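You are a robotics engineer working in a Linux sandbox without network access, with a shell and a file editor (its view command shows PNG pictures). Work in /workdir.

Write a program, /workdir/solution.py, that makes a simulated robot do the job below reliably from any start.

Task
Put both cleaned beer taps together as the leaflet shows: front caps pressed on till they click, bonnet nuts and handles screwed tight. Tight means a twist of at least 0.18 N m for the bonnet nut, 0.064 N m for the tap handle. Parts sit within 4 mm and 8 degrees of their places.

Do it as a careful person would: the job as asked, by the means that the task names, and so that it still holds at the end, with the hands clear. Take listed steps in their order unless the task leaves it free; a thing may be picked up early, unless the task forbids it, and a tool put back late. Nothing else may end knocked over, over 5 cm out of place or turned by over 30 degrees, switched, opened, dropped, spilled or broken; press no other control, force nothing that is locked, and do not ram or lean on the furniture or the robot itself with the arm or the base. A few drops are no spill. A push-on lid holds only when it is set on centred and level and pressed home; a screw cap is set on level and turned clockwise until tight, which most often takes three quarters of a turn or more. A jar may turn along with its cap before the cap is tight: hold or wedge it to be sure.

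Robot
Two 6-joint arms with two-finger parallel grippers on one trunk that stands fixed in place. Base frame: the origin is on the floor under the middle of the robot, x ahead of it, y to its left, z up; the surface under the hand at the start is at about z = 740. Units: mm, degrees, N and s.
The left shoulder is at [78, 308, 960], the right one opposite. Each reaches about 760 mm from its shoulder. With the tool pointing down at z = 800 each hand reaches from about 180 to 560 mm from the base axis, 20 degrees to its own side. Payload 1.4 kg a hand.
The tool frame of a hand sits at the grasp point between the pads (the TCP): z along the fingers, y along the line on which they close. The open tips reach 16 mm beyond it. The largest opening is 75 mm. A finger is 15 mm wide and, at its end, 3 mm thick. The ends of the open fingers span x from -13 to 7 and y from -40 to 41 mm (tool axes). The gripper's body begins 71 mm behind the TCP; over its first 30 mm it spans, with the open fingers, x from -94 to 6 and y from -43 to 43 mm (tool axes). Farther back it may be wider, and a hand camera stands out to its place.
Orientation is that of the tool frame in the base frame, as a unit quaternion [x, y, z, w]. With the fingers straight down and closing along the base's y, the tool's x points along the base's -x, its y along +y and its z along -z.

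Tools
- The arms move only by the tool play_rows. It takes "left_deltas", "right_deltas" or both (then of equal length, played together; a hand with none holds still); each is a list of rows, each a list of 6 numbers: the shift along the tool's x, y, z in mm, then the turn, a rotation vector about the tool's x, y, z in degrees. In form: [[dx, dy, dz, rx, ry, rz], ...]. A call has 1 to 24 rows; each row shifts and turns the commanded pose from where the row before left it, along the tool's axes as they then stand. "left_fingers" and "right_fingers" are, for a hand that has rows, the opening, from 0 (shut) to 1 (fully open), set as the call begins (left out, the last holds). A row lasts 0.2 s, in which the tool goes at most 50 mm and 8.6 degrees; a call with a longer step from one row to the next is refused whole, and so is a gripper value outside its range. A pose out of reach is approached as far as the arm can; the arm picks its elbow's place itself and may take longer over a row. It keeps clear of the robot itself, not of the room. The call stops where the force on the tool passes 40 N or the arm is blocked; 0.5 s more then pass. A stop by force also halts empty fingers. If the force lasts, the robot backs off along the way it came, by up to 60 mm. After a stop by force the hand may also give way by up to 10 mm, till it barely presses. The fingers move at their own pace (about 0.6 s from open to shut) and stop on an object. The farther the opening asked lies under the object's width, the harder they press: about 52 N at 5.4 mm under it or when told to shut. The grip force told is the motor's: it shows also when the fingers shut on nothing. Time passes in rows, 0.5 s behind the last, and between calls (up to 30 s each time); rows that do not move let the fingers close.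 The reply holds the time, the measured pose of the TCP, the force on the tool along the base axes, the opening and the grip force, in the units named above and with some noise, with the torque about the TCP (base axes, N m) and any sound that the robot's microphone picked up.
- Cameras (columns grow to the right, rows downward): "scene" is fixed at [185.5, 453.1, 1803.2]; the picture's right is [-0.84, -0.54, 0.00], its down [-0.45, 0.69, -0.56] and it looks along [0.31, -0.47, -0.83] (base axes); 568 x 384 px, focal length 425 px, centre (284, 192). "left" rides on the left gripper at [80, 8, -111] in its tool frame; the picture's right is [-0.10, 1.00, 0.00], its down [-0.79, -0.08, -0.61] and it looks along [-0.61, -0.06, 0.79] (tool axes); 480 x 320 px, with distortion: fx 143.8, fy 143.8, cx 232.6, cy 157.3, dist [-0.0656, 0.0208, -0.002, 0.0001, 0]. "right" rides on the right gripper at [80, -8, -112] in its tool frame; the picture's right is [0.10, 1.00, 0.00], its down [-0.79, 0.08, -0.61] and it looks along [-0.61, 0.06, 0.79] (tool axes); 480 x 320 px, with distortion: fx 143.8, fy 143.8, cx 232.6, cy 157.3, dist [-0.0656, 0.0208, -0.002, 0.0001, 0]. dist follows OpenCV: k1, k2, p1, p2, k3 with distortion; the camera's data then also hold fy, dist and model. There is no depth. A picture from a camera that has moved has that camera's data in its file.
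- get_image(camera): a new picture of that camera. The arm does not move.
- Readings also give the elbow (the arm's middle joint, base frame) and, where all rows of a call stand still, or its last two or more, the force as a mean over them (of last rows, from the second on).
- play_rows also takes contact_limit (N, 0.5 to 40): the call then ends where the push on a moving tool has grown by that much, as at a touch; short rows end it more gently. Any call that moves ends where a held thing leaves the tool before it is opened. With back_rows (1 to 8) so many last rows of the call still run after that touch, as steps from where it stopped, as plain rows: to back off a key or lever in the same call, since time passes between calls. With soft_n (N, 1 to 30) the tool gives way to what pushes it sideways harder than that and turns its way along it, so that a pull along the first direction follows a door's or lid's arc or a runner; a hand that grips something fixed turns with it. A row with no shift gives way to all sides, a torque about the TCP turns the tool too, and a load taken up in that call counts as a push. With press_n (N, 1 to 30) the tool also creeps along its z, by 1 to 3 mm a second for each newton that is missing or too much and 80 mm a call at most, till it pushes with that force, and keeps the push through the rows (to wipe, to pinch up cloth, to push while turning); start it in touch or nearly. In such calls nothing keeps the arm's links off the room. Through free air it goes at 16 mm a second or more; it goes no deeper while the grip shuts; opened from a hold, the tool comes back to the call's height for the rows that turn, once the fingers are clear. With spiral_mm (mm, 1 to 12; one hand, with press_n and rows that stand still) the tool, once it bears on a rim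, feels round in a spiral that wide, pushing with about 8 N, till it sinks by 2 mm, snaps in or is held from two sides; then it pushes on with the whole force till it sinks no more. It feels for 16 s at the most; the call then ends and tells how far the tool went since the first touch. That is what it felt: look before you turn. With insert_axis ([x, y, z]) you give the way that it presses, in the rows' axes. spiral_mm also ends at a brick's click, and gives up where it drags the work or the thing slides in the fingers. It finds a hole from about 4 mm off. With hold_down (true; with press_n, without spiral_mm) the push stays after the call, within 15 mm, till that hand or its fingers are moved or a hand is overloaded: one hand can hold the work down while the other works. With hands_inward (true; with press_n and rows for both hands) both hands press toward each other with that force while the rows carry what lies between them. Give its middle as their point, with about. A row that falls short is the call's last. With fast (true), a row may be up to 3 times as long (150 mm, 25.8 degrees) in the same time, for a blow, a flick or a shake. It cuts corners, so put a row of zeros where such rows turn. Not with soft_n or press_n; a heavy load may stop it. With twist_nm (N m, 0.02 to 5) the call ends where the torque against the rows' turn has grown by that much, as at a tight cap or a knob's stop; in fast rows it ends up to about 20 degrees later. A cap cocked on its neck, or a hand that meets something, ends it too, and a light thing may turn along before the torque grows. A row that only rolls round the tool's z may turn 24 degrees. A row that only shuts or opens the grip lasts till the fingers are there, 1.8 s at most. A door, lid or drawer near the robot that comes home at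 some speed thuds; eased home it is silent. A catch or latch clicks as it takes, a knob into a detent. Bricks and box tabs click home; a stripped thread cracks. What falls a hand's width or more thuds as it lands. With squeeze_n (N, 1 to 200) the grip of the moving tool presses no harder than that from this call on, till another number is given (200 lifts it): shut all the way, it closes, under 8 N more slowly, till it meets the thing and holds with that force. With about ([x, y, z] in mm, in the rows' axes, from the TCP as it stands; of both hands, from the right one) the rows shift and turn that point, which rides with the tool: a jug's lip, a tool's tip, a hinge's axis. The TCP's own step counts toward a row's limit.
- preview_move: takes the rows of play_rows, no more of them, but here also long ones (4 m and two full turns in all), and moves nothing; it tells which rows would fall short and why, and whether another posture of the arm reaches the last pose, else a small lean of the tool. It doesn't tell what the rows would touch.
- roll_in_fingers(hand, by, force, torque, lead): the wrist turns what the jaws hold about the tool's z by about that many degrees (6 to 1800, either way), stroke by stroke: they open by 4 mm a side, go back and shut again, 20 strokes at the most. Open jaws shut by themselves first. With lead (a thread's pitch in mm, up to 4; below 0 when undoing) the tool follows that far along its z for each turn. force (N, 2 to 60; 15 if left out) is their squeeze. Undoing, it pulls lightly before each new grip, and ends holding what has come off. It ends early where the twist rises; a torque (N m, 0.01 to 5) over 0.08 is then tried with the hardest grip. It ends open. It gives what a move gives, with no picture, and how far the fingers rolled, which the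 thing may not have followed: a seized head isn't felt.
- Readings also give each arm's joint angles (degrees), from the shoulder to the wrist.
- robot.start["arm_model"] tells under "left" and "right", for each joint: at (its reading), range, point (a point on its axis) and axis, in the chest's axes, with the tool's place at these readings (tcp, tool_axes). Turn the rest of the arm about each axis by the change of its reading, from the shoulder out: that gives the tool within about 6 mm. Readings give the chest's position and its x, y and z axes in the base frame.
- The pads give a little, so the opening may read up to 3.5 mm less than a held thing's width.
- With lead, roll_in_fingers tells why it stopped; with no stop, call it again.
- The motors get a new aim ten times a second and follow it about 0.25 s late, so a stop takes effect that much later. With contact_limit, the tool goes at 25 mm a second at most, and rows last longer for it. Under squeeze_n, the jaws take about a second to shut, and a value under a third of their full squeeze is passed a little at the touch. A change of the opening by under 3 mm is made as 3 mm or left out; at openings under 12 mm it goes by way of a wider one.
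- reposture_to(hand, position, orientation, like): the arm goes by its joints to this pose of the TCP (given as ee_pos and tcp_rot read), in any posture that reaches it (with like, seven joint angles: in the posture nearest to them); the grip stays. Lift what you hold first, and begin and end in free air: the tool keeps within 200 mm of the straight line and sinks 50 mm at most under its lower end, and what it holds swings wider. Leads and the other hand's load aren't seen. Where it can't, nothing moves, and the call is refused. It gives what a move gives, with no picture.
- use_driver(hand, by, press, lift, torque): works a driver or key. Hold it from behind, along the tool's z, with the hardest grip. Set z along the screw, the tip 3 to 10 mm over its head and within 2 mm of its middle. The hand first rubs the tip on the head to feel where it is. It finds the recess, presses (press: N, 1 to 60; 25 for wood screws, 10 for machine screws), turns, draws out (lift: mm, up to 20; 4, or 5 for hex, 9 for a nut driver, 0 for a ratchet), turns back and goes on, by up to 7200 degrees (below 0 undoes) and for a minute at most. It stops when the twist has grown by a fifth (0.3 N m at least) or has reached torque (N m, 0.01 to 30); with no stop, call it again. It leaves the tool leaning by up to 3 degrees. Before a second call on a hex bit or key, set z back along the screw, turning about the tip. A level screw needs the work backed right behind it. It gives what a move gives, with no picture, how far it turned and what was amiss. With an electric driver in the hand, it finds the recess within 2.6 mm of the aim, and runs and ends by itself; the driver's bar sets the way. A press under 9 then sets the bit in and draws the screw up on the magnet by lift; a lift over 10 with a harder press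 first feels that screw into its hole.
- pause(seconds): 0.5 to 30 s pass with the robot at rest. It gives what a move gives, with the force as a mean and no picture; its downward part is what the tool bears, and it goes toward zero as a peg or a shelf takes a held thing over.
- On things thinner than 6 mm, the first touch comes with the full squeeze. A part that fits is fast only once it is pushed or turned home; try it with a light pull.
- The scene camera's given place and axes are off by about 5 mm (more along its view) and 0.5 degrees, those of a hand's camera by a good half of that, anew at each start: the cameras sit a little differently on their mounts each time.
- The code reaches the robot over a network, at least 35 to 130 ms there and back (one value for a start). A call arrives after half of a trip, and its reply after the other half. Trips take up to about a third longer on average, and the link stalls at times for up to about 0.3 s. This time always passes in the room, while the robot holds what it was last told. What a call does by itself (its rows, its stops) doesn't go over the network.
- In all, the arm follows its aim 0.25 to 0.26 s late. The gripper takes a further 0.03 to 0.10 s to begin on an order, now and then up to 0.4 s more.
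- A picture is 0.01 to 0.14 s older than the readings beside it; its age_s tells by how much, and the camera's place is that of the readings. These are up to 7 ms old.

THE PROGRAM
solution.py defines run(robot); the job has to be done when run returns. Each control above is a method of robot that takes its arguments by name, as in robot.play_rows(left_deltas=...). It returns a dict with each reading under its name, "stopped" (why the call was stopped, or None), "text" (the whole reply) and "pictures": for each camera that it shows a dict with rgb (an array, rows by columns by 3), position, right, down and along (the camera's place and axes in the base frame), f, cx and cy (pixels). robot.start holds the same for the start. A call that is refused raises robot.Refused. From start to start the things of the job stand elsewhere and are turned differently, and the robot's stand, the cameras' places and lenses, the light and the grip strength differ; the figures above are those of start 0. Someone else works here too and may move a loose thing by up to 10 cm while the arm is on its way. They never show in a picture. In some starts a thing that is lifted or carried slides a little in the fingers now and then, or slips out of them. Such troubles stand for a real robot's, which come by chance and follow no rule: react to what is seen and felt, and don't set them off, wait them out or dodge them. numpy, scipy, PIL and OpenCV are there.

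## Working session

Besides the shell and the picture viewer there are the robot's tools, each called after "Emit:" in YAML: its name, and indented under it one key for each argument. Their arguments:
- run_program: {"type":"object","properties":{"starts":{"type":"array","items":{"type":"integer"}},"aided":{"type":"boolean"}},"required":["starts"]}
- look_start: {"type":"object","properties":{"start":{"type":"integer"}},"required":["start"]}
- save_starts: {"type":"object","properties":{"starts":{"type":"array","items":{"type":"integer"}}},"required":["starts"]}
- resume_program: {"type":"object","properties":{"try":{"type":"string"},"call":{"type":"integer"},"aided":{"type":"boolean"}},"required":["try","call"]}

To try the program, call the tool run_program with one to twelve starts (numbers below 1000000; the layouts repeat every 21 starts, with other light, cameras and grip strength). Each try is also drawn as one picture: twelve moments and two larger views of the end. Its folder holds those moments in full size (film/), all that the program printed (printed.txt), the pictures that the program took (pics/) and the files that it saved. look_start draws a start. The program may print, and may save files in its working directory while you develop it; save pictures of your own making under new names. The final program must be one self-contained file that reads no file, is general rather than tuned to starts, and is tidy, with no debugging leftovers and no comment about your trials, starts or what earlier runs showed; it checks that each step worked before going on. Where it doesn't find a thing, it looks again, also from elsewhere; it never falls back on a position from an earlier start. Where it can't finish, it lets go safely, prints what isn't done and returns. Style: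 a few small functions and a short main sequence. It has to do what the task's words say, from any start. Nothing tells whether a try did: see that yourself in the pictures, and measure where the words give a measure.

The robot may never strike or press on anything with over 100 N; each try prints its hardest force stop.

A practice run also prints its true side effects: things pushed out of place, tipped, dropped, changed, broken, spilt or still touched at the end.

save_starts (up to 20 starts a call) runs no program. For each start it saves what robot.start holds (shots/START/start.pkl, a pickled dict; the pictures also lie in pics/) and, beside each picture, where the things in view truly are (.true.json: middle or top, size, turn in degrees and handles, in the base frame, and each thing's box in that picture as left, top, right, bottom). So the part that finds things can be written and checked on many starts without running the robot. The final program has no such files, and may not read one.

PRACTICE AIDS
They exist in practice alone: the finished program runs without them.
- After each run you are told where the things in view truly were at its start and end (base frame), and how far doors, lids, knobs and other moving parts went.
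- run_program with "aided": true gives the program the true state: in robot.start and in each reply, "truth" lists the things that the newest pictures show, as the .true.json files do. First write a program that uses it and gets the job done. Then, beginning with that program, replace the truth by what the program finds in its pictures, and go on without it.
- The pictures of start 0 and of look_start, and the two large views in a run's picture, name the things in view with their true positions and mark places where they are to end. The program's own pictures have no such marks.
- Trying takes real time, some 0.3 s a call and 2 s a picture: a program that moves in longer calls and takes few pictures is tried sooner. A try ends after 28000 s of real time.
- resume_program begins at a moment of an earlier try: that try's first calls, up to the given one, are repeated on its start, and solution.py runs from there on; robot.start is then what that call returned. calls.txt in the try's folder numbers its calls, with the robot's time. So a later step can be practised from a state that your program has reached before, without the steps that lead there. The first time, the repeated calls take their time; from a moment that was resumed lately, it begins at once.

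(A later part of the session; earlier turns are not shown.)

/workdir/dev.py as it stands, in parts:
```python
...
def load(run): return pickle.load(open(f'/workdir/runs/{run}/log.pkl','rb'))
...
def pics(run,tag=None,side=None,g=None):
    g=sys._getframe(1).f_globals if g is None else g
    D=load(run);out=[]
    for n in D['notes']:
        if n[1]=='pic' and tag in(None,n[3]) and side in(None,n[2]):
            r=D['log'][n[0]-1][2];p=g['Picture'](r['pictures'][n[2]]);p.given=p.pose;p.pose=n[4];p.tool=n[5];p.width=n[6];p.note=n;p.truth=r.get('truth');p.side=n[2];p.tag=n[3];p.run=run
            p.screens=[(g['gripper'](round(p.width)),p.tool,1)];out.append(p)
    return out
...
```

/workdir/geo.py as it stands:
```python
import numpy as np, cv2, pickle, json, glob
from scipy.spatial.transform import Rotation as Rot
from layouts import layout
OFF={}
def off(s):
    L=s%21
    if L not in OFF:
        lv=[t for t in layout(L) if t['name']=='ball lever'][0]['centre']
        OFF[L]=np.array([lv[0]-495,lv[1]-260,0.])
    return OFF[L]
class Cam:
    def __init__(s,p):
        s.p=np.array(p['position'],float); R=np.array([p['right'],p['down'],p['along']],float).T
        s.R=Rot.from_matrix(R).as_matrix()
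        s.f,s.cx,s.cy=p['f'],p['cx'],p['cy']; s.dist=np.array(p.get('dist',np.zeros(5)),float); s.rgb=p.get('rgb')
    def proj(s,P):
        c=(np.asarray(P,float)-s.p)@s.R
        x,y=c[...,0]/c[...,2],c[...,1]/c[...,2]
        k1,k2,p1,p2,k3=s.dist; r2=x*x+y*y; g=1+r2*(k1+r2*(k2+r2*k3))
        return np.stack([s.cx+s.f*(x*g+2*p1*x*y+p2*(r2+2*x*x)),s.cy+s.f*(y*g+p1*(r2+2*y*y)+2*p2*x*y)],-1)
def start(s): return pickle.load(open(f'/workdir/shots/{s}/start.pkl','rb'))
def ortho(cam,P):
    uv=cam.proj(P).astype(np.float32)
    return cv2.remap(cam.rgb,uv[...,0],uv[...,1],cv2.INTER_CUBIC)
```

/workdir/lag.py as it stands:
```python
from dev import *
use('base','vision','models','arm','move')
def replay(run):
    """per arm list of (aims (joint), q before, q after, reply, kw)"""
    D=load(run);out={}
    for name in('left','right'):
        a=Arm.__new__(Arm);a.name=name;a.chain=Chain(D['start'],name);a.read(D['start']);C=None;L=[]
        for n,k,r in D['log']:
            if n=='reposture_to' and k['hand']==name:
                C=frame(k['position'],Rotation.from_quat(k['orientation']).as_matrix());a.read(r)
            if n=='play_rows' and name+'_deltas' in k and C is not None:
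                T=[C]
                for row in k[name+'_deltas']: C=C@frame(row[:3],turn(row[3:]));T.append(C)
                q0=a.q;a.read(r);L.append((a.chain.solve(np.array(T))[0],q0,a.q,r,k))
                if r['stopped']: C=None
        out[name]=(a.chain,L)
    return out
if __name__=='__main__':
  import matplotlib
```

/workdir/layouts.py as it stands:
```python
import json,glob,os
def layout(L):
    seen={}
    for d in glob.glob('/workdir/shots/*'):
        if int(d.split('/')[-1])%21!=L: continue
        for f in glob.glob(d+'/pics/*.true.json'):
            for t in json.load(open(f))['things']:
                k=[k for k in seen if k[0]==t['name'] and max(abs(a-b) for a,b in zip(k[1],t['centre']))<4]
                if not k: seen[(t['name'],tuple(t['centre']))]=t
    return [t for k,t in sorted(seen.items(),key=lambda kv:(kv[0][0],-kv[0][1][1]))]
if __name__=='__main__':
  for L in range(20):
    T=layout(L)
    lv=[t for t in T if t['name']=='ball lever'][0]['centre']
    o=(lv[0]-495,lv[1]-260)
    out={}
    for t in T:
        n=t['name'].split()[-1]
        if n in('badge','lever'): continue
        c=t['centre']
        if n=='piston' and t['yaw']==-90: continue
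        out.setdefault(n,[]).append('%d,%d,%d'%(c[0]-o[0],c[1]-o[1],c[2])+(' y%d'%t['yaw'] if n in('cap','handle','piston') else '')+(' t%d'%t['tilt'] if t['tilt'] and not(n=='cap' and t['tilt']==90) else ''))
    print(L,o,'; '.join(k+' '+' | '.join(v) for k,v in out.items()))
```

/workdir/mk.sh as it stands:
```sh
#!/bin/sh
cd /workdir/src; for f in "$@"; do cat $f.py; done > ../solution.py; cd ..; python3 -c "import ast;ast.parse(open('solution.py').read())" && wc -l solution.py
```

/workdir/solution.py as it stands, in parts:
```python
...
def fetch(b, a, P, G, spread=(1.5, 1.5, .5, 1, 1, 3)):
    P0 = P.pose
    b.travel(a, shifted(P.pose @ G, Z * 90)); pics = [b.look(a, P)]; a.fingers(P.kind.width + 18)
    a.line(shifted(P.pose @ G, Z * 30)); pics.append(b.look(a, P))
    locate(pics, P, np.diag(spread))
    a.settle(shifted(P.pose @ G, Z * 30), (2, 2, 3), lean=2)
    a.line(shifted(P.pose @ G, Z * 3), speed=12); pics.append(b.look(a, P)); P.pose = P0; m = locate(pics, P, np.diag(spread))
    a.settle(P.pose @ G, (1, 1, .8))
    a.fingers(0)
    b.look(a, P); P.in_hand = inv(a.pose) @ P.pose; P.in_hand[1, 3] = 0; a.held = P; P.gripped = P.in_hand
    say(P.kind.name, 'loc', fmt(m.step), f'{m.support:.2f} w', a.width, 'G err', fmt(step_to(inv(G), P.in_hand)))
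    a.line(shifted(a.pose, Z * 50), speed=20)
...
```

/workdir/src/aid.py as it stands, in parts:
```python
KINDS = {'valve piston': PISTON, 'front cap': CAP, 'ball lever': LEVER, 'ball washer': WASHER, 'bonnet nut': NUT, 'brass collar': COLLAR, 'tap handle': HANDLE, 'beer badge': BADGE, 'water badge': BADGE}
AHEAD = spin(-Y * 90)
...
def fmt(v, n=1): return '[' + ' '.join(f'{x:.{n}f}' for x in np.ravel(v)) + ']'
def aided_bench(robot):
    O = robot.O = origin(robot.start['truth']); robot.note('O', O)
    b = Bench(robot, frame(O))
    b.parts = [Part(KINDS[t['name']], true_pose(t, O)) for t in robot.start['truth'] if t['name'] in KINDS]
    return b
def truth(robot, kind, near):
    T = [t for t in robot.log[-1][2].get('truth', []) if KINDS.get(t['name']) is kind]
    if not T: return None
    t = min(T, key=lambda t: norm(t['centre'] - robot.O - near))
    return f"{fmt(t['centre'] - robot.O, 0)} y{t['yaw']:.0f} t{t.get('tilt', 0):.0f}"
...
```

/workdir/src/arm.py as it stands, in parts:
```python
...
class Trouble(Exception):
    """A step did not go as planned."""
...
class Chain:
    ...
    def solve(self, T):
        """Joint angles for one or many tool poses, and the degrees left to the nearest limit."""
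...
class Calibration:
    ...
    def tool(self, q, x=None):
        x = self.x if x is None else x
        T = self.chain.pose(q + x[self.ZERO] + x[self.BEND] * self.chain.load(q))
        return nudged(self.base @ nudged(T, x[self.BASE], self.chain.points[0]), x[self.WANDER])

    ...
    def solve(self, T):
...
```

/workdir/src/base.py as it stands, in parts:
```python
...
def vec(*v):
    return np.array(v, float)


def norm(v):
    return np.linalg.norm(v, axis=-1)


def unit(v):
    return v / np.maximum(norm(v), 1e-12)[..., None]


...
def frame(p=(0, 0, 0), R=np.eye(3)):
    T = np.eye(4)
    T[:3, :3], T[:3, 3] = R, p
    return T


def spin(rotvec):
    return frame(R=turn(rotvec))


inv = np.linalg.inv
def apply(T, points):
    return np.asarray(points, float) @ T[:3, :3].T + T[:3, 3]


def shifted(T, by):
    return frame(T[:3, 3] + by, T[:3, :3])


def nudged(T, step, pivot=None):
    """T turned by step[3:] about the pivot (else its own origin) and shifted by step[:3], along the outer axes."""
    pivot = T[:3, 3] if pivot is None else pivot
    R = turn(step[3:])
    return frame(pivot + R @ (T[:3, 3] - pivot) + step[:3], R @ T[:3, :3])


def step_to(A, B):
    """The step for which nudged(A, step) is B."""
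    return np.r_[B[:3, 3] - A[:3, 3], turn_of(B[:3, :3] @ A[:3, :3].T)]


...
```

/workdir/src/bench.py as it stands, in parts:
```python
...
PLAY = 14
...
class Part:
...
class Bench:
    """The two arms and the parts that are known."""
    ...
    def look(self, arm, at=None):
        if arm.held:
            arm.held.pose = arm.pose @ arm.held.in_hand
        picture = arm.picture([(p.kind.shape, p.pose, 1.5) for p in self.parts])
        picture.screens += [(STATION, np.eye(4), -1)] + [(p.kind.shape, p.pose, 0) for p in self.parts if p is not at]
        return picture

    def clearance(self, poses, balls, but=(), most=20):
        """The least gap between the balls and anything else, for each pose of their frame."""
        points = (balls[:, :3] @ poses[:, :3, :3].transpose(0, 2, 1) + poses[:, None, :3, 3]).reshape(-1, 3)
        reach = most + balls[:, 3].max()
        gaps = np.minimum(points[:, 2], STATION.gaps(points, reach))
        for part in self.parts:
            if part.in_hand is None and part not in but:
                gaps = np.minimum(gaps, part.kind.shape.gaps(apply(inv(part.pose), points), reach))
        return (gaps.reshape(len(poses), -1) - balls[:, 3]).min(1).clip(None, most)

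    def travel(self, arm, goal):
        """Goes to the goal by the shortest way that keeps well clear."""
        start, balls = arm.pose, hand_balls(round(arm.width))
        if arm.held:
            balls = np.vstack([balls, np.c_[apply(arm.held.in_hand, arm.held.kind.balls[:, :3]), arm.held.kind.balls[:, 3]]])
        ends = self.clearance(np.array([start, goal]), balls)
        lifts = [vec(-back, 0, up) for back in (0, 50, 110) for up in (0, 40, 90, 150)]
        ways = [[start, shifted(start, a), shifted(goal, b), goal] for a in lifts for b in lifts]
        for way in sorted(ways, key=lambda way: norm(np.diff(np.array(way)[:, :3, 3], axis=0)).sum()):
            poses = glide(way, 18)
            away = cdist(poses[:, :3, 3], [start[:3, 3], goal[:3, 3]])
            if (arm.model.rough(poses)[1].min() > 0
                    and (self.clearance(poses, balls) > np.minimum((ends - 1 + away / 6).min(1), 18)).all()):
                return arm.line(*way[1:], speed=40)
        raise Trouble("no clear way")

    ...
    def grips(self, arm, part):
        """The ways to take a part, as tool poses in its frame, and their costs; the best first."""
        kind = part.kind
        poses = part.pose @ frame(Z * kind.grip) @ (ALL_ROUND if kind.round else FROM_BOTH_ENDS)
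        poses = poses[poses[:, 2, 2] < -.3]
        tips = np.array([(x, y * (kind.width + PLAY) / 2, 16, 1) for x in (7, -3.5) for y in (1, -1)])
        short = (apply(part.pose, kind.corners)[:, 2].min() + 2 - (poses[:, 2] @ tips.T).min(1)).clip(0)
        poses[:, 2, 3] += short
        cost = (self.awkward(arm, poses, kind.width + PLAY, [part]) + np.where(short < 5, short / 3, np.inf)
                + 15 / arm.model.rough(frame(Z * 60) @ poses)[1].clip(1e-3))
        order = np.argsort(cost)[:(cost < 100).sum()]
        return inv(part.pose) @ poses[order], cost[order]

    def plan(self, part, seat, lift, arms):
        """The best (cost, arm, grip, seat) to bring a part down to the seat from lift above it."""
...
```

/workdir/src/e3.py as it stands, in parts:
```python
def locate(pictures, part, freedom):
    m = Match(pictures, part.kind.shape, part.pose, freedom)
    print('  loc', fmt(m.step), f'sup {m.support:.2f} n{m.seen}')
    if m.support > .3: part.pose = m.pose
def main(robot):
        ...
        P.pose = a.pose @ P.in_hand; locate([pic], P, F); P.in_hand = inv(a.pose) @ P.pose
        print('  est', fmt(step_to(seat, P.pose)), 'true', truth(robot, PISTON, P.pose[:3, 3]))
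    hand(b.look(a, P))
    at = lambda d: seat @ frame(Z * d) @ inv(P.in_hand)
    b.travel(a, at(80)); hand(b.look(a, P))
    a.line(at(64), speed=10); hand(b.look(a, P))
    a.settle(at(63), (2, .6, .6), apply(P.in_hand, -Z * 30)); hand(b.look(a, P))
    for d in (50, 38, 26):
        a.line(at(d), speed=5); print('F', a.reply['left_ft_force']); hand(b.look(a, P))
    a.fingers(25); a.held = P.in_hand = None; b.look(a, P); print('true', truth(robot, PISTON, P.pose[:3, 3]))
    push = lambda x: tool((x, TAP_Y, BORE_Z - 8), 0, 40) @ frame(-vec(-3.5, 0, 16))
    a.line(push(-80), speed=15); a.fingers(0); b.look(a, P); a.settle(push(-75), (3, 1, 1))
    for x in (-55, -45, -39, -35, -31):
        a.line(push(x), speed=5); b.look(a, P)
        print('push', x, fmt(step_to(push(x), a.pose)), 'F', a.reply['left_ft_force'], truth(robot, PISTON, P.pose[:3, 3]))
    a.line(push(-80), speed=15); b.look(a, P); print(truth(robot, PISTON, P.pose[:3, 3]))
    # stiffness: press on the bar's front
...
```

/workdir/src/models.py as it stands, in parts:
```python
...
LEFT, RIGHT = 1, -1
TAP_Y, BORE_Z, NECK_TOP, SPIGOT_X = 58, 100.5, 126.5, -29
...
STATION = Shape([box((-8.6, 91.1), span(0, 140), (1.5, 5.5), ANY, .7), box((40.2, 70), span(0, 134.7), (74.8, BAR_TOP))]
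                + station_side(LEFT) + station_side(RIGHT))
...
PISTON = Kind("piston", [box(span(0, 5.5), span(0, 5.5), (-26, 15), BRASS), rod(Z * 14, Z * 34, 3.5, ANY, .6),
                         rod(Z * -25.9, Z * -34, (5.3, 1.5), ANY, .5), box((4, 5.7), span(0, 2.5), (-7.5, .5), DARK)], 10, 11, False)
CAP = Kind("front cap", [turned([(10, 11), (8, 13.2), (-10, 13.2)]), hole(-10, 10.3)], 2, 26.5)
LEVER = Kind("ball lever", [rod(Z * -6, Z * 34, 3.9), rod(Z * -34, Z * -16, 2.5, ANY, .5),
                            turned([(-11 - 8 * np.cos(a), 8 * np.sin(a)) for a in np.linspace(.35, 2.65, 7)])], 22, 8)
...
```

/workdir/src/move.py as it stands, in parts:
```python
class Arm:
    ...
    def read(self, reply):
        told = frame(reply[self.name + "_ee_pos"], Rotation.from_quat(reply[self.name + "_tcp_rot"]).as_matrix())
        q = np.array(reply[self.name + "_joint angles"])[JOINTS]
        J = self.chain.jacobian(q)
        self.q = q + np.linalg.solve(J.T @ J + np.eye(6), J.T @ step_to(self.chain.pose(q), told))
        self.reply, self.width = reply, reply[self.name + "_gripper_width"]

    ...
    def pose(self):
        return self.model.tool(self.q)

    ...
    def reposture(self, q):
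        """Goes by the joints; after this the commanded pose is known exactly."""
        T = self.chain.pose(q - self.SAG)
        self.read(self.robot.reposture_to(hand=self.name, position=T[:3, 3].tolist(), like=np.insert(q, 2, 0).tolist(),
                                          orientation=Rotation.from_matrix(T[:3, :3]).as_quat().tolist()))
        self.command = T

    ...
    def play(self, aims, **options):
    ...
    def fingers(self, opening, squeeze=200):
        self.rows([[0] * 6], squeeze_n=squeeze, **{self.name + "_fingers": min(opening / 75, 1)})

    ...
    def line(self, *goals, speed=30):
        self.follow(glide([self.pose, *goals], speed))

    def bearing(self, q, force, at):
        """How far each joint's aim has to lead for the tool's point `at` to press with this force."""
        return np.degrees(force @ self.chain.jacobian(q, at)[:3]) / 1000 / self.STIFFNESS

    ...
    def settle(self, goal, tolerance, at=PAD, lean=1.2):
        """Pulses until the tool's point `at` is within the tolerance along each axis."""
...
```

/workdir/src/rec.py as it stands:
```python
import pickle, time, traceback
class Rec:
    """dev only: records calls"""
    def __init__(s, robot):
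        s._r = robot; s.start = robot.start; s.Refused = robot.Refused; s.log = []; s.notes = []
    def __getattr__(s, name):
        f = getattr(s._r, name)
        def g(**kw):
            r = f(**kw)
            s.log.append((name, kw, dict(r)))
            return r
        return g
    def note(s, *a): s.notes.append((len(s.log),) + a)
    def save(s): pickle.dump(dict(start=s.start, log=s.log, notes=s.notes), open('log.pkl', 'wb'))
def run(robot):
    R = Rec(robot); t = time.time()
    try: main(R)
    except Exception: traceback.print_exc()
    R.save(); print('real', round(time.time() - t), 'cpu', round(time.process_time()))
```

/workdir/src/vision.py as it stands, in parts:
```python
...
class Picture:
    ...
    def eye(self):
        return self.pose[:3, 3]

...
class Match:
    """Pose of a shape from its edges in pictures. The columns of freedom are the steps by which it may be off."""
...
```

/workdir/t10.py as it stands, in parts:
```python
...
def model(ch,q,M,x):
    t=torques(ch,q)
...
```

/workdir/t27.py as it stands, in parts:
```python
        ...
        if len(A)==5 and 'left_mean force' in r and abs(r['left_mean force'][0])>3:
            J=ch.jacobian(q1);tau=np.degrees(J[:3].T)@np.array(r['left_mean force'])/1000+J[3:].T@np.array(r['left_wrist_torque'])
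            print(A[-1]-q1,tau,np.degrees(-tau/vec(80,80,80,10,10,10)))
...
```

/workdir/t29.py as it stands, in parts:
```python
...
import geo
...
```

```bash
cd /workdir; python3 - <<'E'
s=open('/workdir/src/bench.py').read()
a=s.index('    def clearance(');b=s.index('    def travel(')
s=s[:a]+'''    def clearance(self, poses, balls, but=(), most=20):
        """The least gap between the balls and anything else, for each pose of their frame."""
        points = (balls[:, :3] @ poses[:, :3, :3].transpose(0, 2, 1) + poses[:, None, :3, 3]).reshape(-1, 3)
        reach = most + balls[:, 3].max()
        gaps = np.minimum(points[:, 2], STATION.gaps(points, reach))
        for part in self.parts:
            if part.in_hand is None and part not in but:
                gaps = np.minimum(gaps, part.kind.shape.gaps(apply(inv(part.pose), points), reach))
        return (gaps.reshape(len(poses), -1) - balls[:, 3]).min(1).clip(None, most)

'''+s[b:]
s=s.replace('''        tips = np.array([(x, y * (kind.width + PLAY) / 2, 16, 1) for x in (7, -3.5) for y in (1, -1)])
        short = (apply(part.pose, kind.corners)[:, 2].min() + 2 - (poses[:, 2] @ tips.T).min(1)).clip(0)
''','''        tips = np.array([(x, y * (kind.width + PLAY) / 2, 16, 0) for x in (7, -3.5) for y in (1, -1)])
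        short = 2 - self.clearance(poses, tips, [part], 2)
''')
open('/workdir/src/bench.py','w').write(s)
E
cat > src/job0.py <<'E'
def say(*a): print(*a)
def heard(arm):
    return [l for l in arm.reply['text'].splitlines() if not l.startswith(('left', 'right', 'time_s', 'chest'))]
def locate(pictures, part, freedom):
    m = Match(pictures, part.kind.shape, part.pose, freedom)
    if m.support > .25: part.pose = m.pose
    return m
def home(a): return tool((-230, a.side * 400, 220), 0, 30)
def park(b):
    for a in b.arms.values():
        a.reposture(a.model.solve(home(a)))
def fetch(b, a, P, G, spread=(1.5, 1.5, .5, 1, 1, 3)):
    o = b.arms[-a.side]
    if norm(o.pose[:3, 3] - home(o)[:3, 3]) > 30: b.travel(o, home(o))
    P0 = P.pose
    if P.kind.round and abs(P.pose[2, 2]) > .98: spread = spread[:3] + (.5, .5, .001)
    b.travel(a, shifted(P.pose @ G, Z * 60)); pics = [b.look(a, P)]; a.fingers(P.kind.width + PLAY)
    a.line(shifted(P.pose @ G, Z * 25)); pics.append(b.look(a, P))
    locate(pics, P, np.diag(spread))
    a.settle(shifted(P.pose @ G, Z * 25), (2, 2, 4), lean=2)
    a.line(shifted(P.pose @ G, Z * 3), speed=12); pics.append(b.look(a, P)); P.pose = P0; m = locate(pics, P, np.diag(spread))
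    a.settle(P.pose @ G, (1.2, 1.2, .8))
    a.fingers(0)
    b.look(a, P, 'gripped'); P.in_hand = inv(a.pose) @ P.pose; P.in_hand[1, 3] = 0; a.held = P; P.gripped = P.in_hand
    say(P.kind.name, a.name, 'loc', fmt(m.step), f'{m.support:.2f} w', a.width, 'G err', fmt(step_to(inv(G), P.in_hand)))
    a.line(shifted(a.pose, Z * 50), speed=20)
def hold(b, a, tag=''):
    P = a.held; pic = b.look(a, P, tag)
    P.pose = a.pose @ P.gripped
    m = locate([pic], P, np.kron(np.eye(2), a.pose[:3, :3]) @ np.diag([.7, .5, .7, .7, 2, .7]))
    P.in_hand = inv(a.pose) @ P.pose
    return m
def aim(b, a, goal, tol, at):
    P = a.held
    for i in range(4):
        m = hold(b, a, 'aim')
        e = step_to(goal @ frame(at), P.pose @ frame(at))
        if (abs(e[:3]) < np.array(tol) * 1.3).all() and (abs(e[3:]) < 2.5).all(): break
        a.settle(goal @ inv(P.in_hand), tol, apply(P.in_hand, at), 2)
    return e, i, m
def where(b, a, seat, at=(0, 0, 0)):
    P = a.held
    return step_to(seat, a.pose @ P.in_hand @ frame(at))
def let_go(b, a, wide=PLAY):
    P = a.held; P.pose = a.pose @ P.in_hand; a.fingers(P.kind.width + wide); a.held = P.in_hand = None; P.fitted = True
def mate(b, a, mouth, face, lean, off, depth, tries=4):
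    P = a.held; face = Z * face; out = mouth[:3, 2]
    z = (mouth @ inv(P.in_hand))[:3, 2]; slide = unit(z - out * (out @ z))
    at = lambda d, side=0, lean=0: nudged(mouth, np.r_[slide * side - out * d, np.cross(out, slide) * lean]) @ frame(-face)
    b.travel(a, at(-22, -off, lean) @ inv(P.in_hand))
    for n in range(tries):
        hold(b, a, 'near'); a.line(at(-5, -off, lean) @ inv(P.in_hand), speed=8)
        e, i, m = aim(b, a, at(-3, -off, lean), .6 + .6 * abs(out), face)
        t = truth(b.robot, P.kind, P.pose[:3, 3]); est = fmt(P.pose[:3, 3])
        a.line(at(1, -off, lean) @ inv(P.in_hand), at(6, off / 2, lean) @ inv(P.in_hand), speed=3); w1 = where(b, a, mouth, face)
        a.line(at(depth) @ inv(P.in_hand), speed=3); w2 = where(b, a, mouth, face)
        say(' mate', fmt(e[:3]), i, f'{m.support:.2f}', est, t, '|', fmt(w1[:3]), fmt(w2), heard(a))
        if -w2[:3] @ out > depth - 3.5: return True
        hold(b, a, 'blocked'); say('  blocked', truth(b.robot, P.kind, P.pose[:3, 3]))
        a.line(at(-8, -off, lean) @ inv(P.in_hand), speed=6)
    raise Trouble('not mated')
def mine(b, kind, side):
    return max([p for p in b.parts if p.kind is kind and not p.fitted], key=lambda p: side * p.pose[1, 3])
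def take(b, kind, side, seat, lift):
    P = mine(b, kind, side); c, a, G, S = b.plan(P, seat, lift, b.arms.values())
    fetch(b, a, P, G)
    return a, P, S
def tr(b, P): return truth(b.robot, P.kind, P.pose[:3, 3])
def save(b, name):
    R = b.robot; b.robot = None
    for a in b.arms.values(): a.robot = None; a.model.match = None
    st = dict(O=R.O, parts=[dict(vars(p), kind=p.kind.name) for p in b.parts],
              arms={s: dict(x=a.model.x, P=a.model.P, last=a.model.last, mount=a.model.nominal_mount, command=a.command, held=b.parts.index(a.held) if a.held else None) for s, a in b.arms.items()},
              start={k: v for k, v in R.start0.items() if k != 'truth'})
    pickle.dump(st, open(name + '.state', 'wb')); b.robot = R
    for a in b.arms.values(): a.robot = R
    print('SAVED', name, 'call', R.calls0 + len(R.log), 't', R.log[-1][2].get('time_s'))
def restore(robot, path):
    st = pickle.load(open(path, 'rb')); now = robot.start; robot.start = robot.start0 = st['start']; robot.O = st['O']
    b = Bench(robot, frame(robot.O)); K = {k.name: k for k in KINDS.values()}
    for d in st['parts']:
        p = Part(None, None); p.__dict__.update(d, kind=K[d['kind']]); b.parts.append(p)
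    for s, d in st['arms'].items():
        a = b.arms[s]; a.model.x, a.model.P, a.model.last, a.model.nominal_mount, a.command = d['x'], d['P'], d['last'], d['mount'], d['command']
        a.held = None if d['held'] is None else b.parts[d['held']]
        a.read(now if 'left_ee_pos' in now else robot.pause(seconds=.5))
    return b
E
sed -i 's/s._r = robot; s.start = robot.start;/s._r = robot; s.start = s.start0 = robot.start; s.calls0 = 0;/' src/rec.py
cat > src/e5.py <<'E'
def main(robot):
    b = aided_bench(robot); park(b); side = LEFT; y = side * TAP_Y
    mouth = frame((SPIGOT_X, y, BORE_Z)) @ AHEAD
    a, P, S = take(b, PISTON, side, mouth, 30)
    mate(b, a, mouth, -26, 10, 1.8, 14)
    a.line(mouth @ frame(Z * 2) @ inv(P.in_hand), speed=4); let_go(b, a)
    push = lambda x: tool((x, y, BORE_Z - 10), 0, 40) @ frame(-vec(-3.5, 0, 16))
    a.line(push(-80), speed=15); b.look(a, P); say('true', tr(b, P)); a.fingers(0); a.settle(push(-72), (3, 1, 2))
    for x in (-48, -39, -33, -22):
        a.line(push(x), speed=5); s = heard(a); b.look(a, P, 'push')
        say('push', x, fmt(step_to(push(0), a.pose)), tr(b, P), s)
    a.line(push(-80), speed=15); a.fingers(50); P.pose = mouth @ frame(-Z * 25.5); b.look(a, P, 'done'); say(tr(b, P)); save(b, 'piston')
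    a, P, S = take(b, CAP, side, mouth @ frame(Z * 2), 15); face = -Z * 10
    mouth = S @ frame(-Z * 2)
    mate(b, a, mouth, -10, -4, 1, 6)
    hold(b, a); say(tr(b, P)); save(b, 'capon')
    q = a.model.solve(mouth @ frame(Z * 2) @ inv(P.in_hand)); last = 0; tip = apply(P.in_hand, face)
    for F in (4, 8, 12, 16, 20, 25, 30):
        a.play([q + a.bearing(q, X * f, tip) for f in (np.r_[np.linspace(last, F, 4), F, F])]); last = F
        s = heard(a); b.look(a, P, 'press')
        say(F, fmt(where(b, a, mouth, face)), a.reply[a.name + '_ft_force'], tr(b, P), s)
        if s: break
    a.play([q + a.bearing(q, X * f, tip) for f in np.linspace(last, 0, 6)])
    let_go(b, a); P.pose = mouth @ frame(Z * 2)
    a.line(shifted(a.pose, vec(-40, 0, 20)), speed=15); b.look(a, P, 'done'); say(tr(b, P), truth(robot, PISTON, P.pose[:3, 3])); save(b, 'cap')
    a, P, S = take(b, LEVER, side, frame((0, y, 134)), 30)
    b.travel(a, shifted(S, Z * 45) @ inv(P.in_hand)); hold(b, a, 'lever')
    a.line(shifted(S, Z * 12) @ inv(P.in_hand), speed=8)
    e, i, m = aim(b, a, shifted(S, Z * 10), (.5, .5, 1), -Z * 34); say(fmt(e), i, fmt(P.pose[:3, 3]), tr(b, P)); save(b, 'leverabove')
    for dz in (3, -3, -10):
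        a.line(shifted(S, Z * dz) @ inv(P.in_hand), speed=3); s = heard(a); hold(b, a, 'down'); say(dz, fmt(P.pose[:3, 3]), tr(b, P), s)
    a.line(P.pose @ inv(P.in_hand), speed=3); let_go(b, a); a.line(shifted(a.pose, vec(-30, 0, 20)), speed=15); b.look(a, P, 'done'); say(tr(b, P)); save(b, 'lever')
E
./mk.sh base vision models arm move bench rec aid job0 e5; python3 t29.py 0 | grep -e piston -e badge
```

```text
918 solution.py
0 badge [12 260 47] 3.2 left yaw-0 pitch50 roll0 -> yaw-0 pitch50 roll0
0 piston [-130 360 27] 3.1 left yaw-0 pitch45 roll0 -> yaw-0 pitch45 roll0
0 piston [-130 -240 27] 2.5 right yaw-0 pitch35 roll0 -> yaw-0 pitch35 roll0
0 badge [12 -340 47] 2.1 right yaw-0 pitch45 roll0 -> yaw-0 pitch45 roll0
```

Emit:
run_program:
  starts: [0,1,10]
  aided: true

```text
start 0: the program ran to its end; ended at 367 s after 301 calls; force stops 0; side effects: none; picture: runs/012_start0/film.png
truly, at the start (base frame, mm): valve piston middle [425.0, 260.0, 767.0], turned -90.0 degrees; ball lever middle [495.0, 260.0, 788.0], turned -90.0 degrees; ball washer middle [457.0, 198.0, 756.0], turned -84.0 degrees; brass collar middle [399.0, 56.0, 746.0], turned -64.0 degrees; beer badge middle [567.0, 160.0, 787.0], turned -90.0 degrees; valve piston middle [425.0, -340.0, 767.0], turned -90.0 degrees; ball lever middle [495.0, -340.0, 788.0], turned -90.0 degrees; brass collar middle [415.0, -527.0, 746.0], turned -25.0 degrees; water badge middle [567.0, -440.0, 787.0], turned -90.0 degrees; front cap middle [446.0, 134.0, 763.0], turned -105.0 degrees; bonnet nut middle [520.0, 188.0, 761.0], turned -57.0 degrees; tap handle middle [567.0, 260.0, 797.0], turned -90.0 degrees; front cap middle [478.0, -395.0, 763.0], turned -74.0 degrees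; bonnet nut middle [499.0, -456.0, 761.0], turned -151.0 degrees; tap handle middle [583.0, -319.0, 761.0], turned 31.0 degrees
truly, at the end (base frame, mm): valve piston middle [551.0, -43.0, 839.0], turned -90.0 degrees; ball lever middle [495.0, 260.0, 788.0], turned -90.0 degrees; ball washer middle [457.0, 198.0, 756.0], turned -84.0 degrees; brass collar middle [399.0, 56.0, 746.0], turned -64.0 degrees; beer badge middle [567.0, 160.0, 787.0], turned -90.0 degrees; valve piston middle [425.0, -340.0, 767.0], turned -90.0 degrees; ball lever middle [495.0, -340.0, 788.0], turned -90.0 degrees; ball washer middle [478.0, -24.0, 746.0], turned -47.0 degrees; brass collar middle [415.0, -527.0, 746.0], turned -25.0 degrees; water badge middle [567.0, -440.0, 787.0], turned -90.0 degrees; front cap middle [542.0, 144.0, 764.0], turned -87.0 degrees; bonnet nut middle [520.0, 188.0, 761.0], turned -57.0 degrees; tap handle middle [567.0, 260.0, 797.0], turned -90.0 degrees; front cap middle [478.0, -395.0, 763.0], turned -74.0 degrees; bonnet nut middle [499.0, -456.0, 761.0], turned -151.0 degrees; tap handle middle [583.0, -319.0, 761.0], turned 31.0 degrees
piston left loc [-0.2 0.1 0.7 0.1 -0.4 0.1] 0.52 w 10.1 G err [0.2 0.0 0.8 -0.4 -0.3 0.0]
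 mate [-1.0 -0.4 -0.2] 2 0.33 [-58.6 57.5 97.6] [-60 57 97] y-89 t10 | [5.2 -0.3 -0.2] [12.3 0.5 -1.1 0.3 0.4 0.2] []
true [-32 58 100] y-90 t1
push -48 [-48.8 -1.7 2.0 0.1 0.1 -0.7] [-13 58 100] y-90 t0 []
push -39 [-39.9 0.1 1.6 0.3 0.1 -0.3] [-4 58 99] y-91 t0 []
push -33 [-39.8 -0.2 1.8 0.7 1.1 -0.6] [-4 58 100] y-91 t0 []
push -22 [-39.4 -0.6 1.9 2.0 2.6 -1.6] [-4 57 100] y-90 t1 []
[-4 57 99] y-90 t0
SAVED piston call 51 t None
front cap left loc [-0.0 1.2 -0.2 0.0 0.2 -1.0] 0.04 w 0.0 G err [-0.7 0.0 0.9 0.3 -0.4 -0.1]
 mate [-1.7 -1.3 2.0] 3 0.22 [-43.6 56.6 104.4] [-13 244 24] y-87 t90 | [-2.6 -2.8 3.9] [-2.6 -3.1 4.7 1.0 1.2 -1.3] []
  blocked [-13 244 24] y-87 t90
 mate [0.2 -1.9 3.1] 3 0.22 [-41.7 55.9 105.4] [-13 244 24] y-87 t90 | [-0.6 -1.1 5.3] [-0.8 -1.4 5.9 1.0 0.7 -0.8] []
  blocked [-13 244 24] y-87 t90
 mate [-1.9 -1.1 2.2] 3 0.25 [-43.8 56.8 104.4] [-13 244 24] y-87 t90 | [-3.6 -1.1 3.4] [-3.8 -0.8 3.8 1.4 1.5 -1.2] []
  blocked [-13 244 24] y-87 t90
 mate [0.7 -1.4 4.0] 3 0.26 [-41.3 56.4 106.4] [-13 244 24] y-87 t90 | [-2.6 -1.5 3.7] [-2.9 -1.8 4.3 1.1 1.4 -1.2] []
  blocked [-13 244 24] y-87 t90
Traceback (most recent call last):
  File "solution.py", line 762, in run
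    try: main(R)
         ~~~~^^^
  File "solution.py", line 901, in main
    mate(b, a, mouth, -10, -4, 1, 6)
    ~~~~^^^^^^^^^^^^^^^^^^^^^^^^^^^^
  File "solution.py", line 860, in mate
    raise Trouble('not mated')
<run_path>.Trouble: not mated
real 366 cpu 9

start 1: the program ran to its end; ended at 110 s after 88 calls; force stops 0; side effects: tap front0 is still touched; picture: runs/012_start1/film.png
truly, at the start (base frame, mm): valve piston middle [375.0, 410.0, 767.0], turned -90.0 degrees; ball lever middle [445.0, 410.0, 788.0], turned -90.0 degrees; brass collar middle [416.0, 85.0, 746.0], turned 18.0 degrees; beer badge middle [517.0, 310.0, 787.0], turned -90.0 degrees; valve piston middle [375.0, -190.0, 767.0], turned -90.0 degrees; ball lever middle [445.0, -190.0, 788.0], turned -90.0 degrees; ball washer middle [382.0, -304.0, 756.0], turned 84.0 degrees; brass collar middle [488.0, -78.0, 749.0], turned -104.0 degrees; water badge middle [517.0, -290.0, 787.0], turned -90.0 degrees; front cap middle [379.0, 302.0, 763.0], turned -81.0 degrees; bonnet nut middle [471.0, 300.0, 761.0], turned -76.0 degrees; tap handle middle [506.0, 385.0, 761.0], turned -19.0 degrees; front cap middle [358.0, -226.0, 763.0], turned -84.0 degrees; bonnet nut middle [446.0, -259.0, 761.0], turned -142.0 degrees; tap handle middle [517.0, -190.0, 797.0], turned -90.0 degrees
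truly, at the end (base frame, mm): ball lever middle [445.0, 410.0, 788.0], turned -90.0 degrees; ball washer middle [507.0, 464.0, 746.0], turned 47.0 degrees; brass collar middle [416.0, 85.0, 746.0], turned 18.0 degrees; beer badge middle [517.0, 310.0, 787.0], turned -90.0 degrees; valve piston middle [375.0, -190.0, 767.0], turned -90.0 degrees; ball lever middle [445.0, -190.0, 788.0], turned -90.0 degrees; ball washer middle [382.0, -304.0, 756.0], turned 84.0 degrees; brass collar middle [488.0, -78.0, 749.0], turned -104.0 degrees; water badge middle [517.0, -290.0, 787.0], turned -90.0 degrees; front cap middle [472.0, 108.0, 840.0], turned -90.0 degrees; bonnet nut middle [471.0, 300.0, 761.0], turned -76.0 degrees; tap handle middle [506.0, 385.0, 761.0], turned -19.0 degrees; front cap middle [358.0, -226.0, 763.0], turned -84.0 degrees; bonnet nut middle [446.0, -259.0, 761.0], turned -142.0 degrees; tap handle middle [517.0, -190.0, 797.0], turned -90.0 degrees
piston left loc [0.5 0.2 0.6 0.2 -0.1 0.1] 0.58 w 10.3 G err [-0.3 0.0 -0.3 -0.1 -0.8 0.1]
 mate [-1.5 -0.4 -0.0] 1 0.42 [-59.1 57.8 97.8] [-61 57 98] y-91 t10 | [5.8 0.2 -0.6] [12.5 0.1 -0.7 -0.0 0.6 0.2] []
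true [-34 58 100] y-90 t3
push -48 [-48.1 -1.2 1.6 0.0 -0.0 -0.6] [-12 58 100] y-90 t0 []
push -39 [-39.5 0.2 0.6 -0.1 0.1 -0.5] [-4 58 99] y-91 t0 []
push -33 [-39.2 0.4 0.7 0.6 1.3 -0.5] [-4 58 100] y-91 t0 []
push -22 [-39.1 0.4 0.8 1.3 3.2 -1.7] [-4 58 100] y-90 t1 []
[-4 58 99] y-90 t0
SAVED piston call 45 t None
front cap left loc [-0.7 -0.2 1.3 0.3 -0.8 -0.0] 0.64 w 25.8 G err [-0.5 -0.0 0.2 0.1 -0.3 -0.1]
 mate [-1.2 0.4 0.5] 2 0.63 [-43.2 58.5 102.9] [-43 58 102] y-90 t85 | [5.2 0.2 -0.2] [5.5 -0.3 -0.1 0.1 0.3 -0.3] []
[-33 58 100] y-90 t89
SAVED capon call 81 t None
4 [6.6 0.3 -0.5 0.1 0.8 -0.2] [-1.6, 0.7, -0.1] [-33 58 100] y-90 t89 []
8 [6.7 0.4 -0.5 0.1 0.7 -0.3] [-5.3, -1.7, 0.4] [-33 58 100] y-90 t89 []
12 [6.8 0.3 -0.5 0.0 0.7 -0.2] [-10.2, 1.3, -0.2] [-33 58 100] y-90 t89 []
Traceback (most recent call last):
  File "solution.py", line 762, in run
    try: main(R)
         ~~~~^^^
  File "solution.py", line 905, in main
    a.play([q + a.bearing(q, X * f, tip) for f in (np.r_[np.linspace(last, F, 4), F, F])]); last = F
    ~~~~~~^^^^^^^^^^^^^^^^^^^^^^^^^^^^^^^^^^^^^^^^^^^^^^^^^^^^^^^^^^^^^^^^^^^^^^^^^^^^^^^^
  File "solution.py", line 601, in play
    self.rows(rows[i:i + 24], **options)
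    ~~~~~~~~~^^^^^^^^^^^^^^^^^^^^^^^^^^^
  File "solution.py", line 590, in rows
    raise Trouble(self.reply["stopped"])
<run_path>.Trouble: stopped in row 6 (left hand): the arm was blocked; the commanded pose is now the measured one
real 133 cpu 5

start 10: the program ran to its end; ended at 181 s after 140 calls; force stops 0; side effects: tap front0 is still touched; picture: runs/012_start10/film.png
truly, at the start (base frame, mm): valve piston middle [425.0, 360.0, 767.0], turned -90.0 degrees; ball lever middle [495.0, 360.0, 788.0], turned -90.0 degrees; ball washer middle [495.0, 76.0, 746.0], turned -7.0 degrees; brass collar middle [386.0, -29.0, 746.0], turned -178.0 degrees; beer badge middle [567.0, 260.0, 787.0], turned -90.0 degrees; valve piston middle [425.0, -240.0, 767.0], turned -90.0 degrees; ball lever middle [495.0, -240.0, 788.0], turned -90.0 degrees; ball washer middle [421.0, -437.0, 746.0], turned 65.0 degrees; brass collar middle [512.0, -138.0, 746.0], turned -33.0 degrees; water badge middle [567.0, -340.0, 787.0], turned -90.0 degrees; front cap middle [431.0, 242.0, 763.0], turned -70.0 degrees; bonnet nut middle [489.0, 269.0, 761.0], turned -126.0 degrees; tap handle middle [581.0, 326.0, 761.0], turned -1.0 degrees; front cap middle [418.0, -336.0, 763.0], turned -68.0 degrees; bonnet nut middle [477.0, -312.0, 761.0], turned -80.0 degrees; tap handle middle [567.0, -240.0, 797.0], turned -90.0 degrees
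truly, at the end (base frame, mm): ball lever middle [495.0, 360.0, 788.0], turned -90.0 degrees; ball washer middle [495.0, 76.0, 746.0], turned -7.0 degrees; brass collar middle [386.0, -29.0, 746.0], turned -178.0 degrees; beer badge middle [567.0, 260.0, 787.0], turned -90.0 degrees; valve piston middle [425.0, -240.0, 767.0], turned -90.0 degrees; ball lever middle [495.0, -240.0, 788.0], turned -90.0 degrees; ball washer middle [421.0, -437.0, 746.0], turned 65.0 degrees; brass collar middle [512.0, -138.0, 746.0], turned -33.0 degrees; water badge middle [567.0, -340.0, 787.0], turned -90.0 degrees; front cap middle [522.0, 58.0, 840.0], turned -90.0 degrees; bonnet nut middle [489.0, 269.0, 761.0], turned -126.0 degrees; tap handle middle [581.0, 326.0, 761.0], turned -1.0 degrees; front cap middle [418.0, -336.0, 763.0], turned -68.0 degrees; bonnet nut middle [477.0, -312.0, 761.0], turned -80.0 degrees; tap handle middle [567.0, -240.0, 797.0], turned -90.0 degrees
piston left loc [0.4 -0.2 0.7 -0.7 -0.2 0.7] 0.55 w 10.1 G err [-0.8 0.0 0.6 0.1 -0.7 0.1]
 mate [-0.7 0.7 -0.5] 1 0.56 [-58.4 58.7 97.8] [-60 58 97] y-90 t9 | [1.2 0.3 -1.5] [2.4 0.5 -2.6 1.0 2.1 -0.6] []
  blocked [-55 57 99] y-91 t3
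 mate [-0.8 0.3 0.2] 1 0.54 [-58.4 58.4 98.0] [-60 58 97] y-90 t10 | [1.3 0.4 -2.4] [2.8 0.6 -2.9 1.2 2.2 -0.5] []
  blocked [-55 57 99] y-90 t3
 mate [-1.4 -0.5 0.6] 1 0.51 [-59.0 57.8 98.5] [-60 57 98] y-90 t9 | [5.7 0.2 0.9] [13.7 -0.0 0.2 0.1 0.0 0.3] []
true [-33 58 100] y-90 t2
push -48 [-47.9 -0.7 1.4 0.2 0.0 -0.1] [-12 58 100] y-90 t0 []
push -39 [-39.7 0.2 2.0 0.3 0.3 -0.2] [-4 58 100] y-91 t0 []
push -33 [-39.3 -0.6 2.2 0.8 1.3 -0.4] [-4 58 100] y-90 t1 []
push -22 [-39.2 -0.9 2.6 1.7 3.3 -1.6] [-4 57 100] y-90 t1 []
[-4 57 99] y-90 t0
SAVED piston call 77 t None
front cap left loc [-0.1 -0.2 0.9 0.2 -0.4 -2.1] 0.59 w 25.8 G err [-0.7 -0.0 1.2 0.2 -0.4 0.0]
 mate [-1.4 0.7 0.4] 3 0.56 [-43.3 58.6 103.1] [-44 57 103] y-89 t84 | [3.9 0.9 -0.8] [6.2 0.1 -0.6 0.4 0.3 -0.2] []
[-34 58 100] y-90 t91
SAVED capon call 131 t None
4 [5.5 0.6 0.5 0.5 -0.2 -0.2] [-4.2, 1.2, -2.1] [-34 58 101] y-90 t90 []
8 [6.6 0.6 0.5 0.4 -0.3 -0.1] [-8.9, 0.7, -3.3] [-33 58 101] y-90 t90 []
12 [6.7 0.6 0.5 0.4 -0.3 -0.0] [-13.7, 2.9, -3.2] [-33 58 101] y-90 t90 []
16 [6.8 0.6 0.5 0.3 -0.4 -0.0] [-15.2, 2.1, -3.2] [-33 58 101] y-90 t90 []
Traceback (most recent call last):
  File "solution.py", line 762, in run
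    try: main(R)
         ~~~~^^^
  File "solution.py", line 905, in main
    a.play([q + a.bearing(q, X * f, tip) for f in (np.r_[np.linspace(last, F, 4), F, F])]); last = F
    ~~~~~~^^^^^^^^^^^^^^^^^^^^^^^^^^^^^^^^^^^^^^^^^^^^^^^^^^^^^^^^^^^^^^^^^^^^^^^^^^^^^^^^
  File "solution.py", line 601, in play
    self.rows(rows[i:i + 24], **options)
    ~~~~~~~~~^^^^^^^^^^^^^^^^^^^^^^^^^^^
  File "solution.py", line 590, in rows
    raise Trouble(self.reply["stopped"])
<run_path>.Trouble: stopped in row 6 (left hand): the arm was blocked; the commanded pose is now the measured one
real 208 cpu 7
```

```bash
cd /workdir; cat > t30.py <<'E'
exec(open('lag.py').read().split("if __name__")[0])
for run in('012_start1','012_start10'):
    ch,L=replay(run)['left']
    for A,q0,q1,r,k in L[-3:]:
        print(A[-1]-q1,step_to(ch.pose(q1),ch.pose(A[-1])),r['left_ft_force'],r['left_wrist_torque'],len(A),r['time_s'],q1)
    print(r['text'][:700])
E
python3 t30.py; tail -5 runs/012_start1/calls.txt | cut -c1-200
```

```text
[-0.65 -0.63 -1.61 -9.25  3.37  0.55] [ 42.71  -8.07  37.3   -4.02 -11.18   3.28] [-5.3, -1.7, 0.4] [0.07, 0.13, -0.05] 7 105.4 [ 30.61  23.46 109.9   10.61 108.4   27.02]
[ -1.15  -0.85  -2.47 -13.4    4.77   0.61] [ 60.96  -8.78  57.08  -5.86 -16.17   4.92] [-10.2, 1.3, -0.2] [-0.01, 0.2, -0.05] 7 107.3 [ 30.53  23.42 109.9   10.42 108.62  26.98]
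[ -1.98  -1.3   -3.27 -18.22   6.84   0.2 ] [ 81.72  -5.18  81.23  -7.4  -22.08   7.12] [-0.2, -1.0, -0.5] [-0.01, 0.05, 0.03] 7 109.7 [ 30.77  23.61 109.85  10.9  108.16  27.42]
time_s: 109.7
left_ee_pos: [465.0, 96.7, 860.7]
left_tcp_rot: [-0.021, 0.941, -0.015, 0.337]
left_ft_force: [-0.2, -1.0, -0.5]
left_mean force: [-12.98, 0.88, -0.04]
left_wrist_torque: [-0.01, 0.05, 0.03]
left_gripper_width: 25.8
left_finger_force: 49.7
left_joint angles: [30.8, 23.6, 0.0, 109.9, 10.9, 108.1, 27.4]
left_elbow: [167.9, 235.9, 1202.0]
right_ee_pos: [274.0, -351.4, 961.1]
right_tcp_rot: [-0.001, 0.967, -0.004, 0.256]
right_ft_force: [-0.8, 0.9, 0.7]
right_mean force: [0.51, -0.25, 0.05]
right_wrist_torque: [0.02, 0.0, 0.01]
right_gripper_width: 74.9
right_finger_force: 0.1
right_joint angles: [-16.5, -29.8, 0.0, 132.9, 48.1, 82.3, -14.6]
right_elbow: [-46.1, -268.1, 1188.9]
lef
[ -1.87  -0.71  -3.1  -11.71   4.     0.21] [ 58.39  -2.89  57.97  -6.09 -14.61   4.91] [-13.7, 2.9, -3.2] [0.03, 0.04, -0.02] 7 177.0 [ 33.02  36.17  95.28   9.59 113.6   25.87]
[ -2.52  -1.03  -3.83 -15.67   5.42   0.18] [ 74.19  -0.14  79.01  -7.92 -19.32   6.73] [-15.2, 2.1, -3.2] [0.09, 0.1, 0.05] 7 178.9 [ 32.97  36.2   95.22   9.41 113.7   25.92]
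[ -3.41  -1.27  -4.8  -20.4    7.24   0.32] [ 93.2    4.56 103.71 -10.22 -24.93   9.26] [-0.6, -0.4, -0.5] [0.01, 0.02, -0.01] 7 181.3 [ 33.17  36.15  95.39  10.01 113.42  25.79]
time_s: 181.3
left_ee_pos: [516.4, 59.3, 847.6]
left_tcp_rot: [-0.007, 0.927, 0.008, 0.375]
left_ft_force: [-0.6, -0.4, -0.5]
left_mean force: [-17.97, 1.39, -3.2]
left_wrist_torque: [0.01, 0.02, -0.01]
left_gripper_width: 25.8
left_finger_force: 52.2
left_joint angles: [33.2, 36.2, 0.0, 95.4, 10.0, 113.4, 25.8]
left_elbow: [207.0, 204.3, 1173.1]
right_ee_pos: [323.9, -401.1, 961.3]
right_tcp_rot: [0.0, 0.967, -0.003, 0.255]
right_ft_force: [-0.2, -0.2, 0.7]
right_mean force: [-0.08, 0.36, -0.19]
right_wrist_torque: [0.04, 0.01, -0.01]
right_gripper_width: 75.0
right_finger_force: 0.1
right_joint angles: [-24.4, -13.9, 0.0, 122.9, 43.6, 78.5, -21.6]
right_elbow: [20.1, -282.0, 1216.0]
left j
84 105.4 s play_rows
85 105.4 s get_image
86 107.3 s play_rows
87 107.4 s get_image
88 109.7 s play_rows
```

```bash
cd /workdir
cat > st.sh <<'E'
#!/usr/bin/env python3
import sys,pickle,zlib,base64
out={}
for run,name in zip(sys.argv[1::2],sys.argv[2::2]):
    st=pickle.load(open(f'/workdir/runs/{run}/{name}.state','rb'));st['start']['pictures'].pop('scene',None)
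    out[run+name]=st
open('/workdir/src/st.py','w').write('import zlib, base64\nSTATES = %r\n'%base64.b64encode(zlib.compress(pickle.dumps(out))))
E
chmod +x st.sh; python3 - <<'E'
s=open('/workdir/src/job0.py').read()
s=s.replace('''def restore(robot, path):
    st = pickle.load(open(path, 'rb')); now = robot.start;''','''def restore(robot):
    now = robot.start if 'left_ee_pos' in robot.start else robot.pause(seconds=.5)
    sts = pickle.loads(zlib.decompress(base64.b64decode(STATES)))
    robot.key = min(sts, key=lambda k: sum(norm(d['command'][:3, 3] - now[('left' if s > 0 else 'right') + '_ee_pos']) for s, d in sts[k]['arms'].items()))
    st = sts[robot.key]; robot.calls0 = st.get('calls', 0); print('from', robot.key);''')
s=s.replace("a.read(now if 'left_ee_pos' in now else robot.pause(seconds=.5))","a.read(now)")
s=s.replace("st = dict(O=R.O,","st = dict(O=R.O, calls=R.calls0 + len(R.log),")
s=s.replace("; print('from', robot.key); robot.start","; print('from', robot.key)\n    robot.start")
open('/workdir/src/job0.py','w').write(s)
E
cat > src/e6.py <<'E'
def main(robot):
    b = restore(robot); side = LEFT; y = side * TAP_Y; a = b.arms[LEFT]; P = a.held
    mouth = frame((SPIGOT_X, y, 100)) @ AHEAD; face = -Z * 10
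    q = a.q; last = 0 * X; tip = apply(P.in_hand, face)
    if 'start1c' in robot.key:
        for F in (12, 16, 19, 22, 25, 28, 31):
            F = vec(F, 0, -(F - 11) * 1.1)
            a.play([q + a.bearing(q, f, tip) for f in (np.r_[np.linspace(last, F, 4), [F, F]])]); last = F
            s = heard(a); b.look(a, P, 'press')
            say(fmt(F), fmt(where(b, a, mouth, face)), a.reply[a.name + '_ft_force'], tr(b, P), s)
            if s: break
        a.play([q + a.bearing(q, f, tip) for f in np.linspace(last, 0, 6)])
        let_go(b, a)
    else:
        let_go(b, a); b.look(a, P, 'loose'); say(tr(b, P))
        T = lambda x: tool((x, y, 100), 0, 90) @ spin(-Z * 90) @ frame(-vec(2, 0, 16))
        b.travel(a, T(-75)); b.look(a, P, 'loose'); say(tr(b, P), fmt(a.q)); a.fingers(0); a.line(T(-52), speed=8); b.look(a, P); a.settle(T(-50), (2, 1, 1))
        a.line(T(-41), speed=3); q = a.q; tip = vec(2, 0, 16)
        for F in (6, 12, 16, 19, 22, 25, 28, 31, 34):
            F = X * F
            a.play([q + a.bearing(q, f, tip) for f in (np.r_[np.linspace(last, F, 4), [F, F]])]); last = F
            s = heard(a); b.look(a, P, 'press')
            say(fmt(F), fmt(step_to(T(0), a.pose)), a.reply[a.name + '_ft_force'], tr(b, P), s)
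            if s: break
        a.play([q + a.bearing(q, f, tip) for f in np.linspace(last, 0, 6)])
    P.pose = mouth @ frame(Z * 2)
    a.line(shifted(a.pose, vec(-40, 0, 20)), speed=15); a.fingers(50); b.look(a, P, 'done'); say(tr(b, P), truth(robot, PISTON, P.pose[:3, 3])); save(b, 'cap')
    a, P, S = take(b, LEVER, side, frame((0, y, 134)), 30)
    b.travel(a, shifted(S, Z * 45) @ inv(P.in_hand)); hold(b, a, 'lever')
    a.line(shifted(S, Z * 12) @ inv(P.in_hand), speed=8)
    e, i, m = aim(b, a, shifted(S, Z * 10), (.5, .5, 1), -Z * 34); say(fmt(e), i, fmt(P.pose[:3, 3]), tr(b, P)); save(b, 'leverabove')
    for dz in (3, -3, -10):
        a.line(shifted(S, Z * dz) @ inv(P.in_hand), speed=3); s = heard(a); hold(b, a, 'down'); say(dz, fmt(P.pose[:3, 3]), tr(b, P), s)
    a.play([a.q] * 2); let_go(b, a); a.line(shifted(a.pose, vec(-30, 0, 20)), speed=15); b.look(a, P, 'done'); say(tr(b, P)); save(b, 'lever')
E
./st.sh 012_start1 capon 012_start10 capon; ./mk.sh base vision models arm move bench rec aid st job0 e6; grep -n -A12 'def restore' src/job0.py | cut -c1-170
```

```text
926 solution.py
78:def restore(robot):
79-    now = robot.start if 'left_ee_pos' in robot.start else robot.pause(seconds=.5)
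80-    sts = pickle.loads(zlib.decompress(base64.b64decode(STATES)))
81-    robot.key = min(sts, key=lambda k: sum(norm(d['command'][:3, 3] - now[('left' if s > 0 else 'right') + '_ee_pos']) for s, d in sts[k]['arms'].items()))
82-    st = sts[robot.key]; robot.calls0 = st.get('calls', 0); print('from', robot.key)
83-    robot.start = robot.start0 = st['start']; robot.O = st['O']
84-    b = Bench(robot, frame(robot.O)); K = {k.name: k for k in KINDS.values()}
85-    for d in st['parts']:
86-        p = Part(None, None); p.__dict__.update(d, kind=K[d['kind']]); b.parts.append(p)
87-    for s, d in st['arms'].items():
88-        a = b.arms[s]; a.model.x, a.model.P, a.model.last, a.model.nominal_mount, a.command = d['x'], d['P'], d['last'], d['mount'], d['command']
89-        a.held = None if d['held'] is None else b.parts[d['held']]
90-        a.read(now)
```

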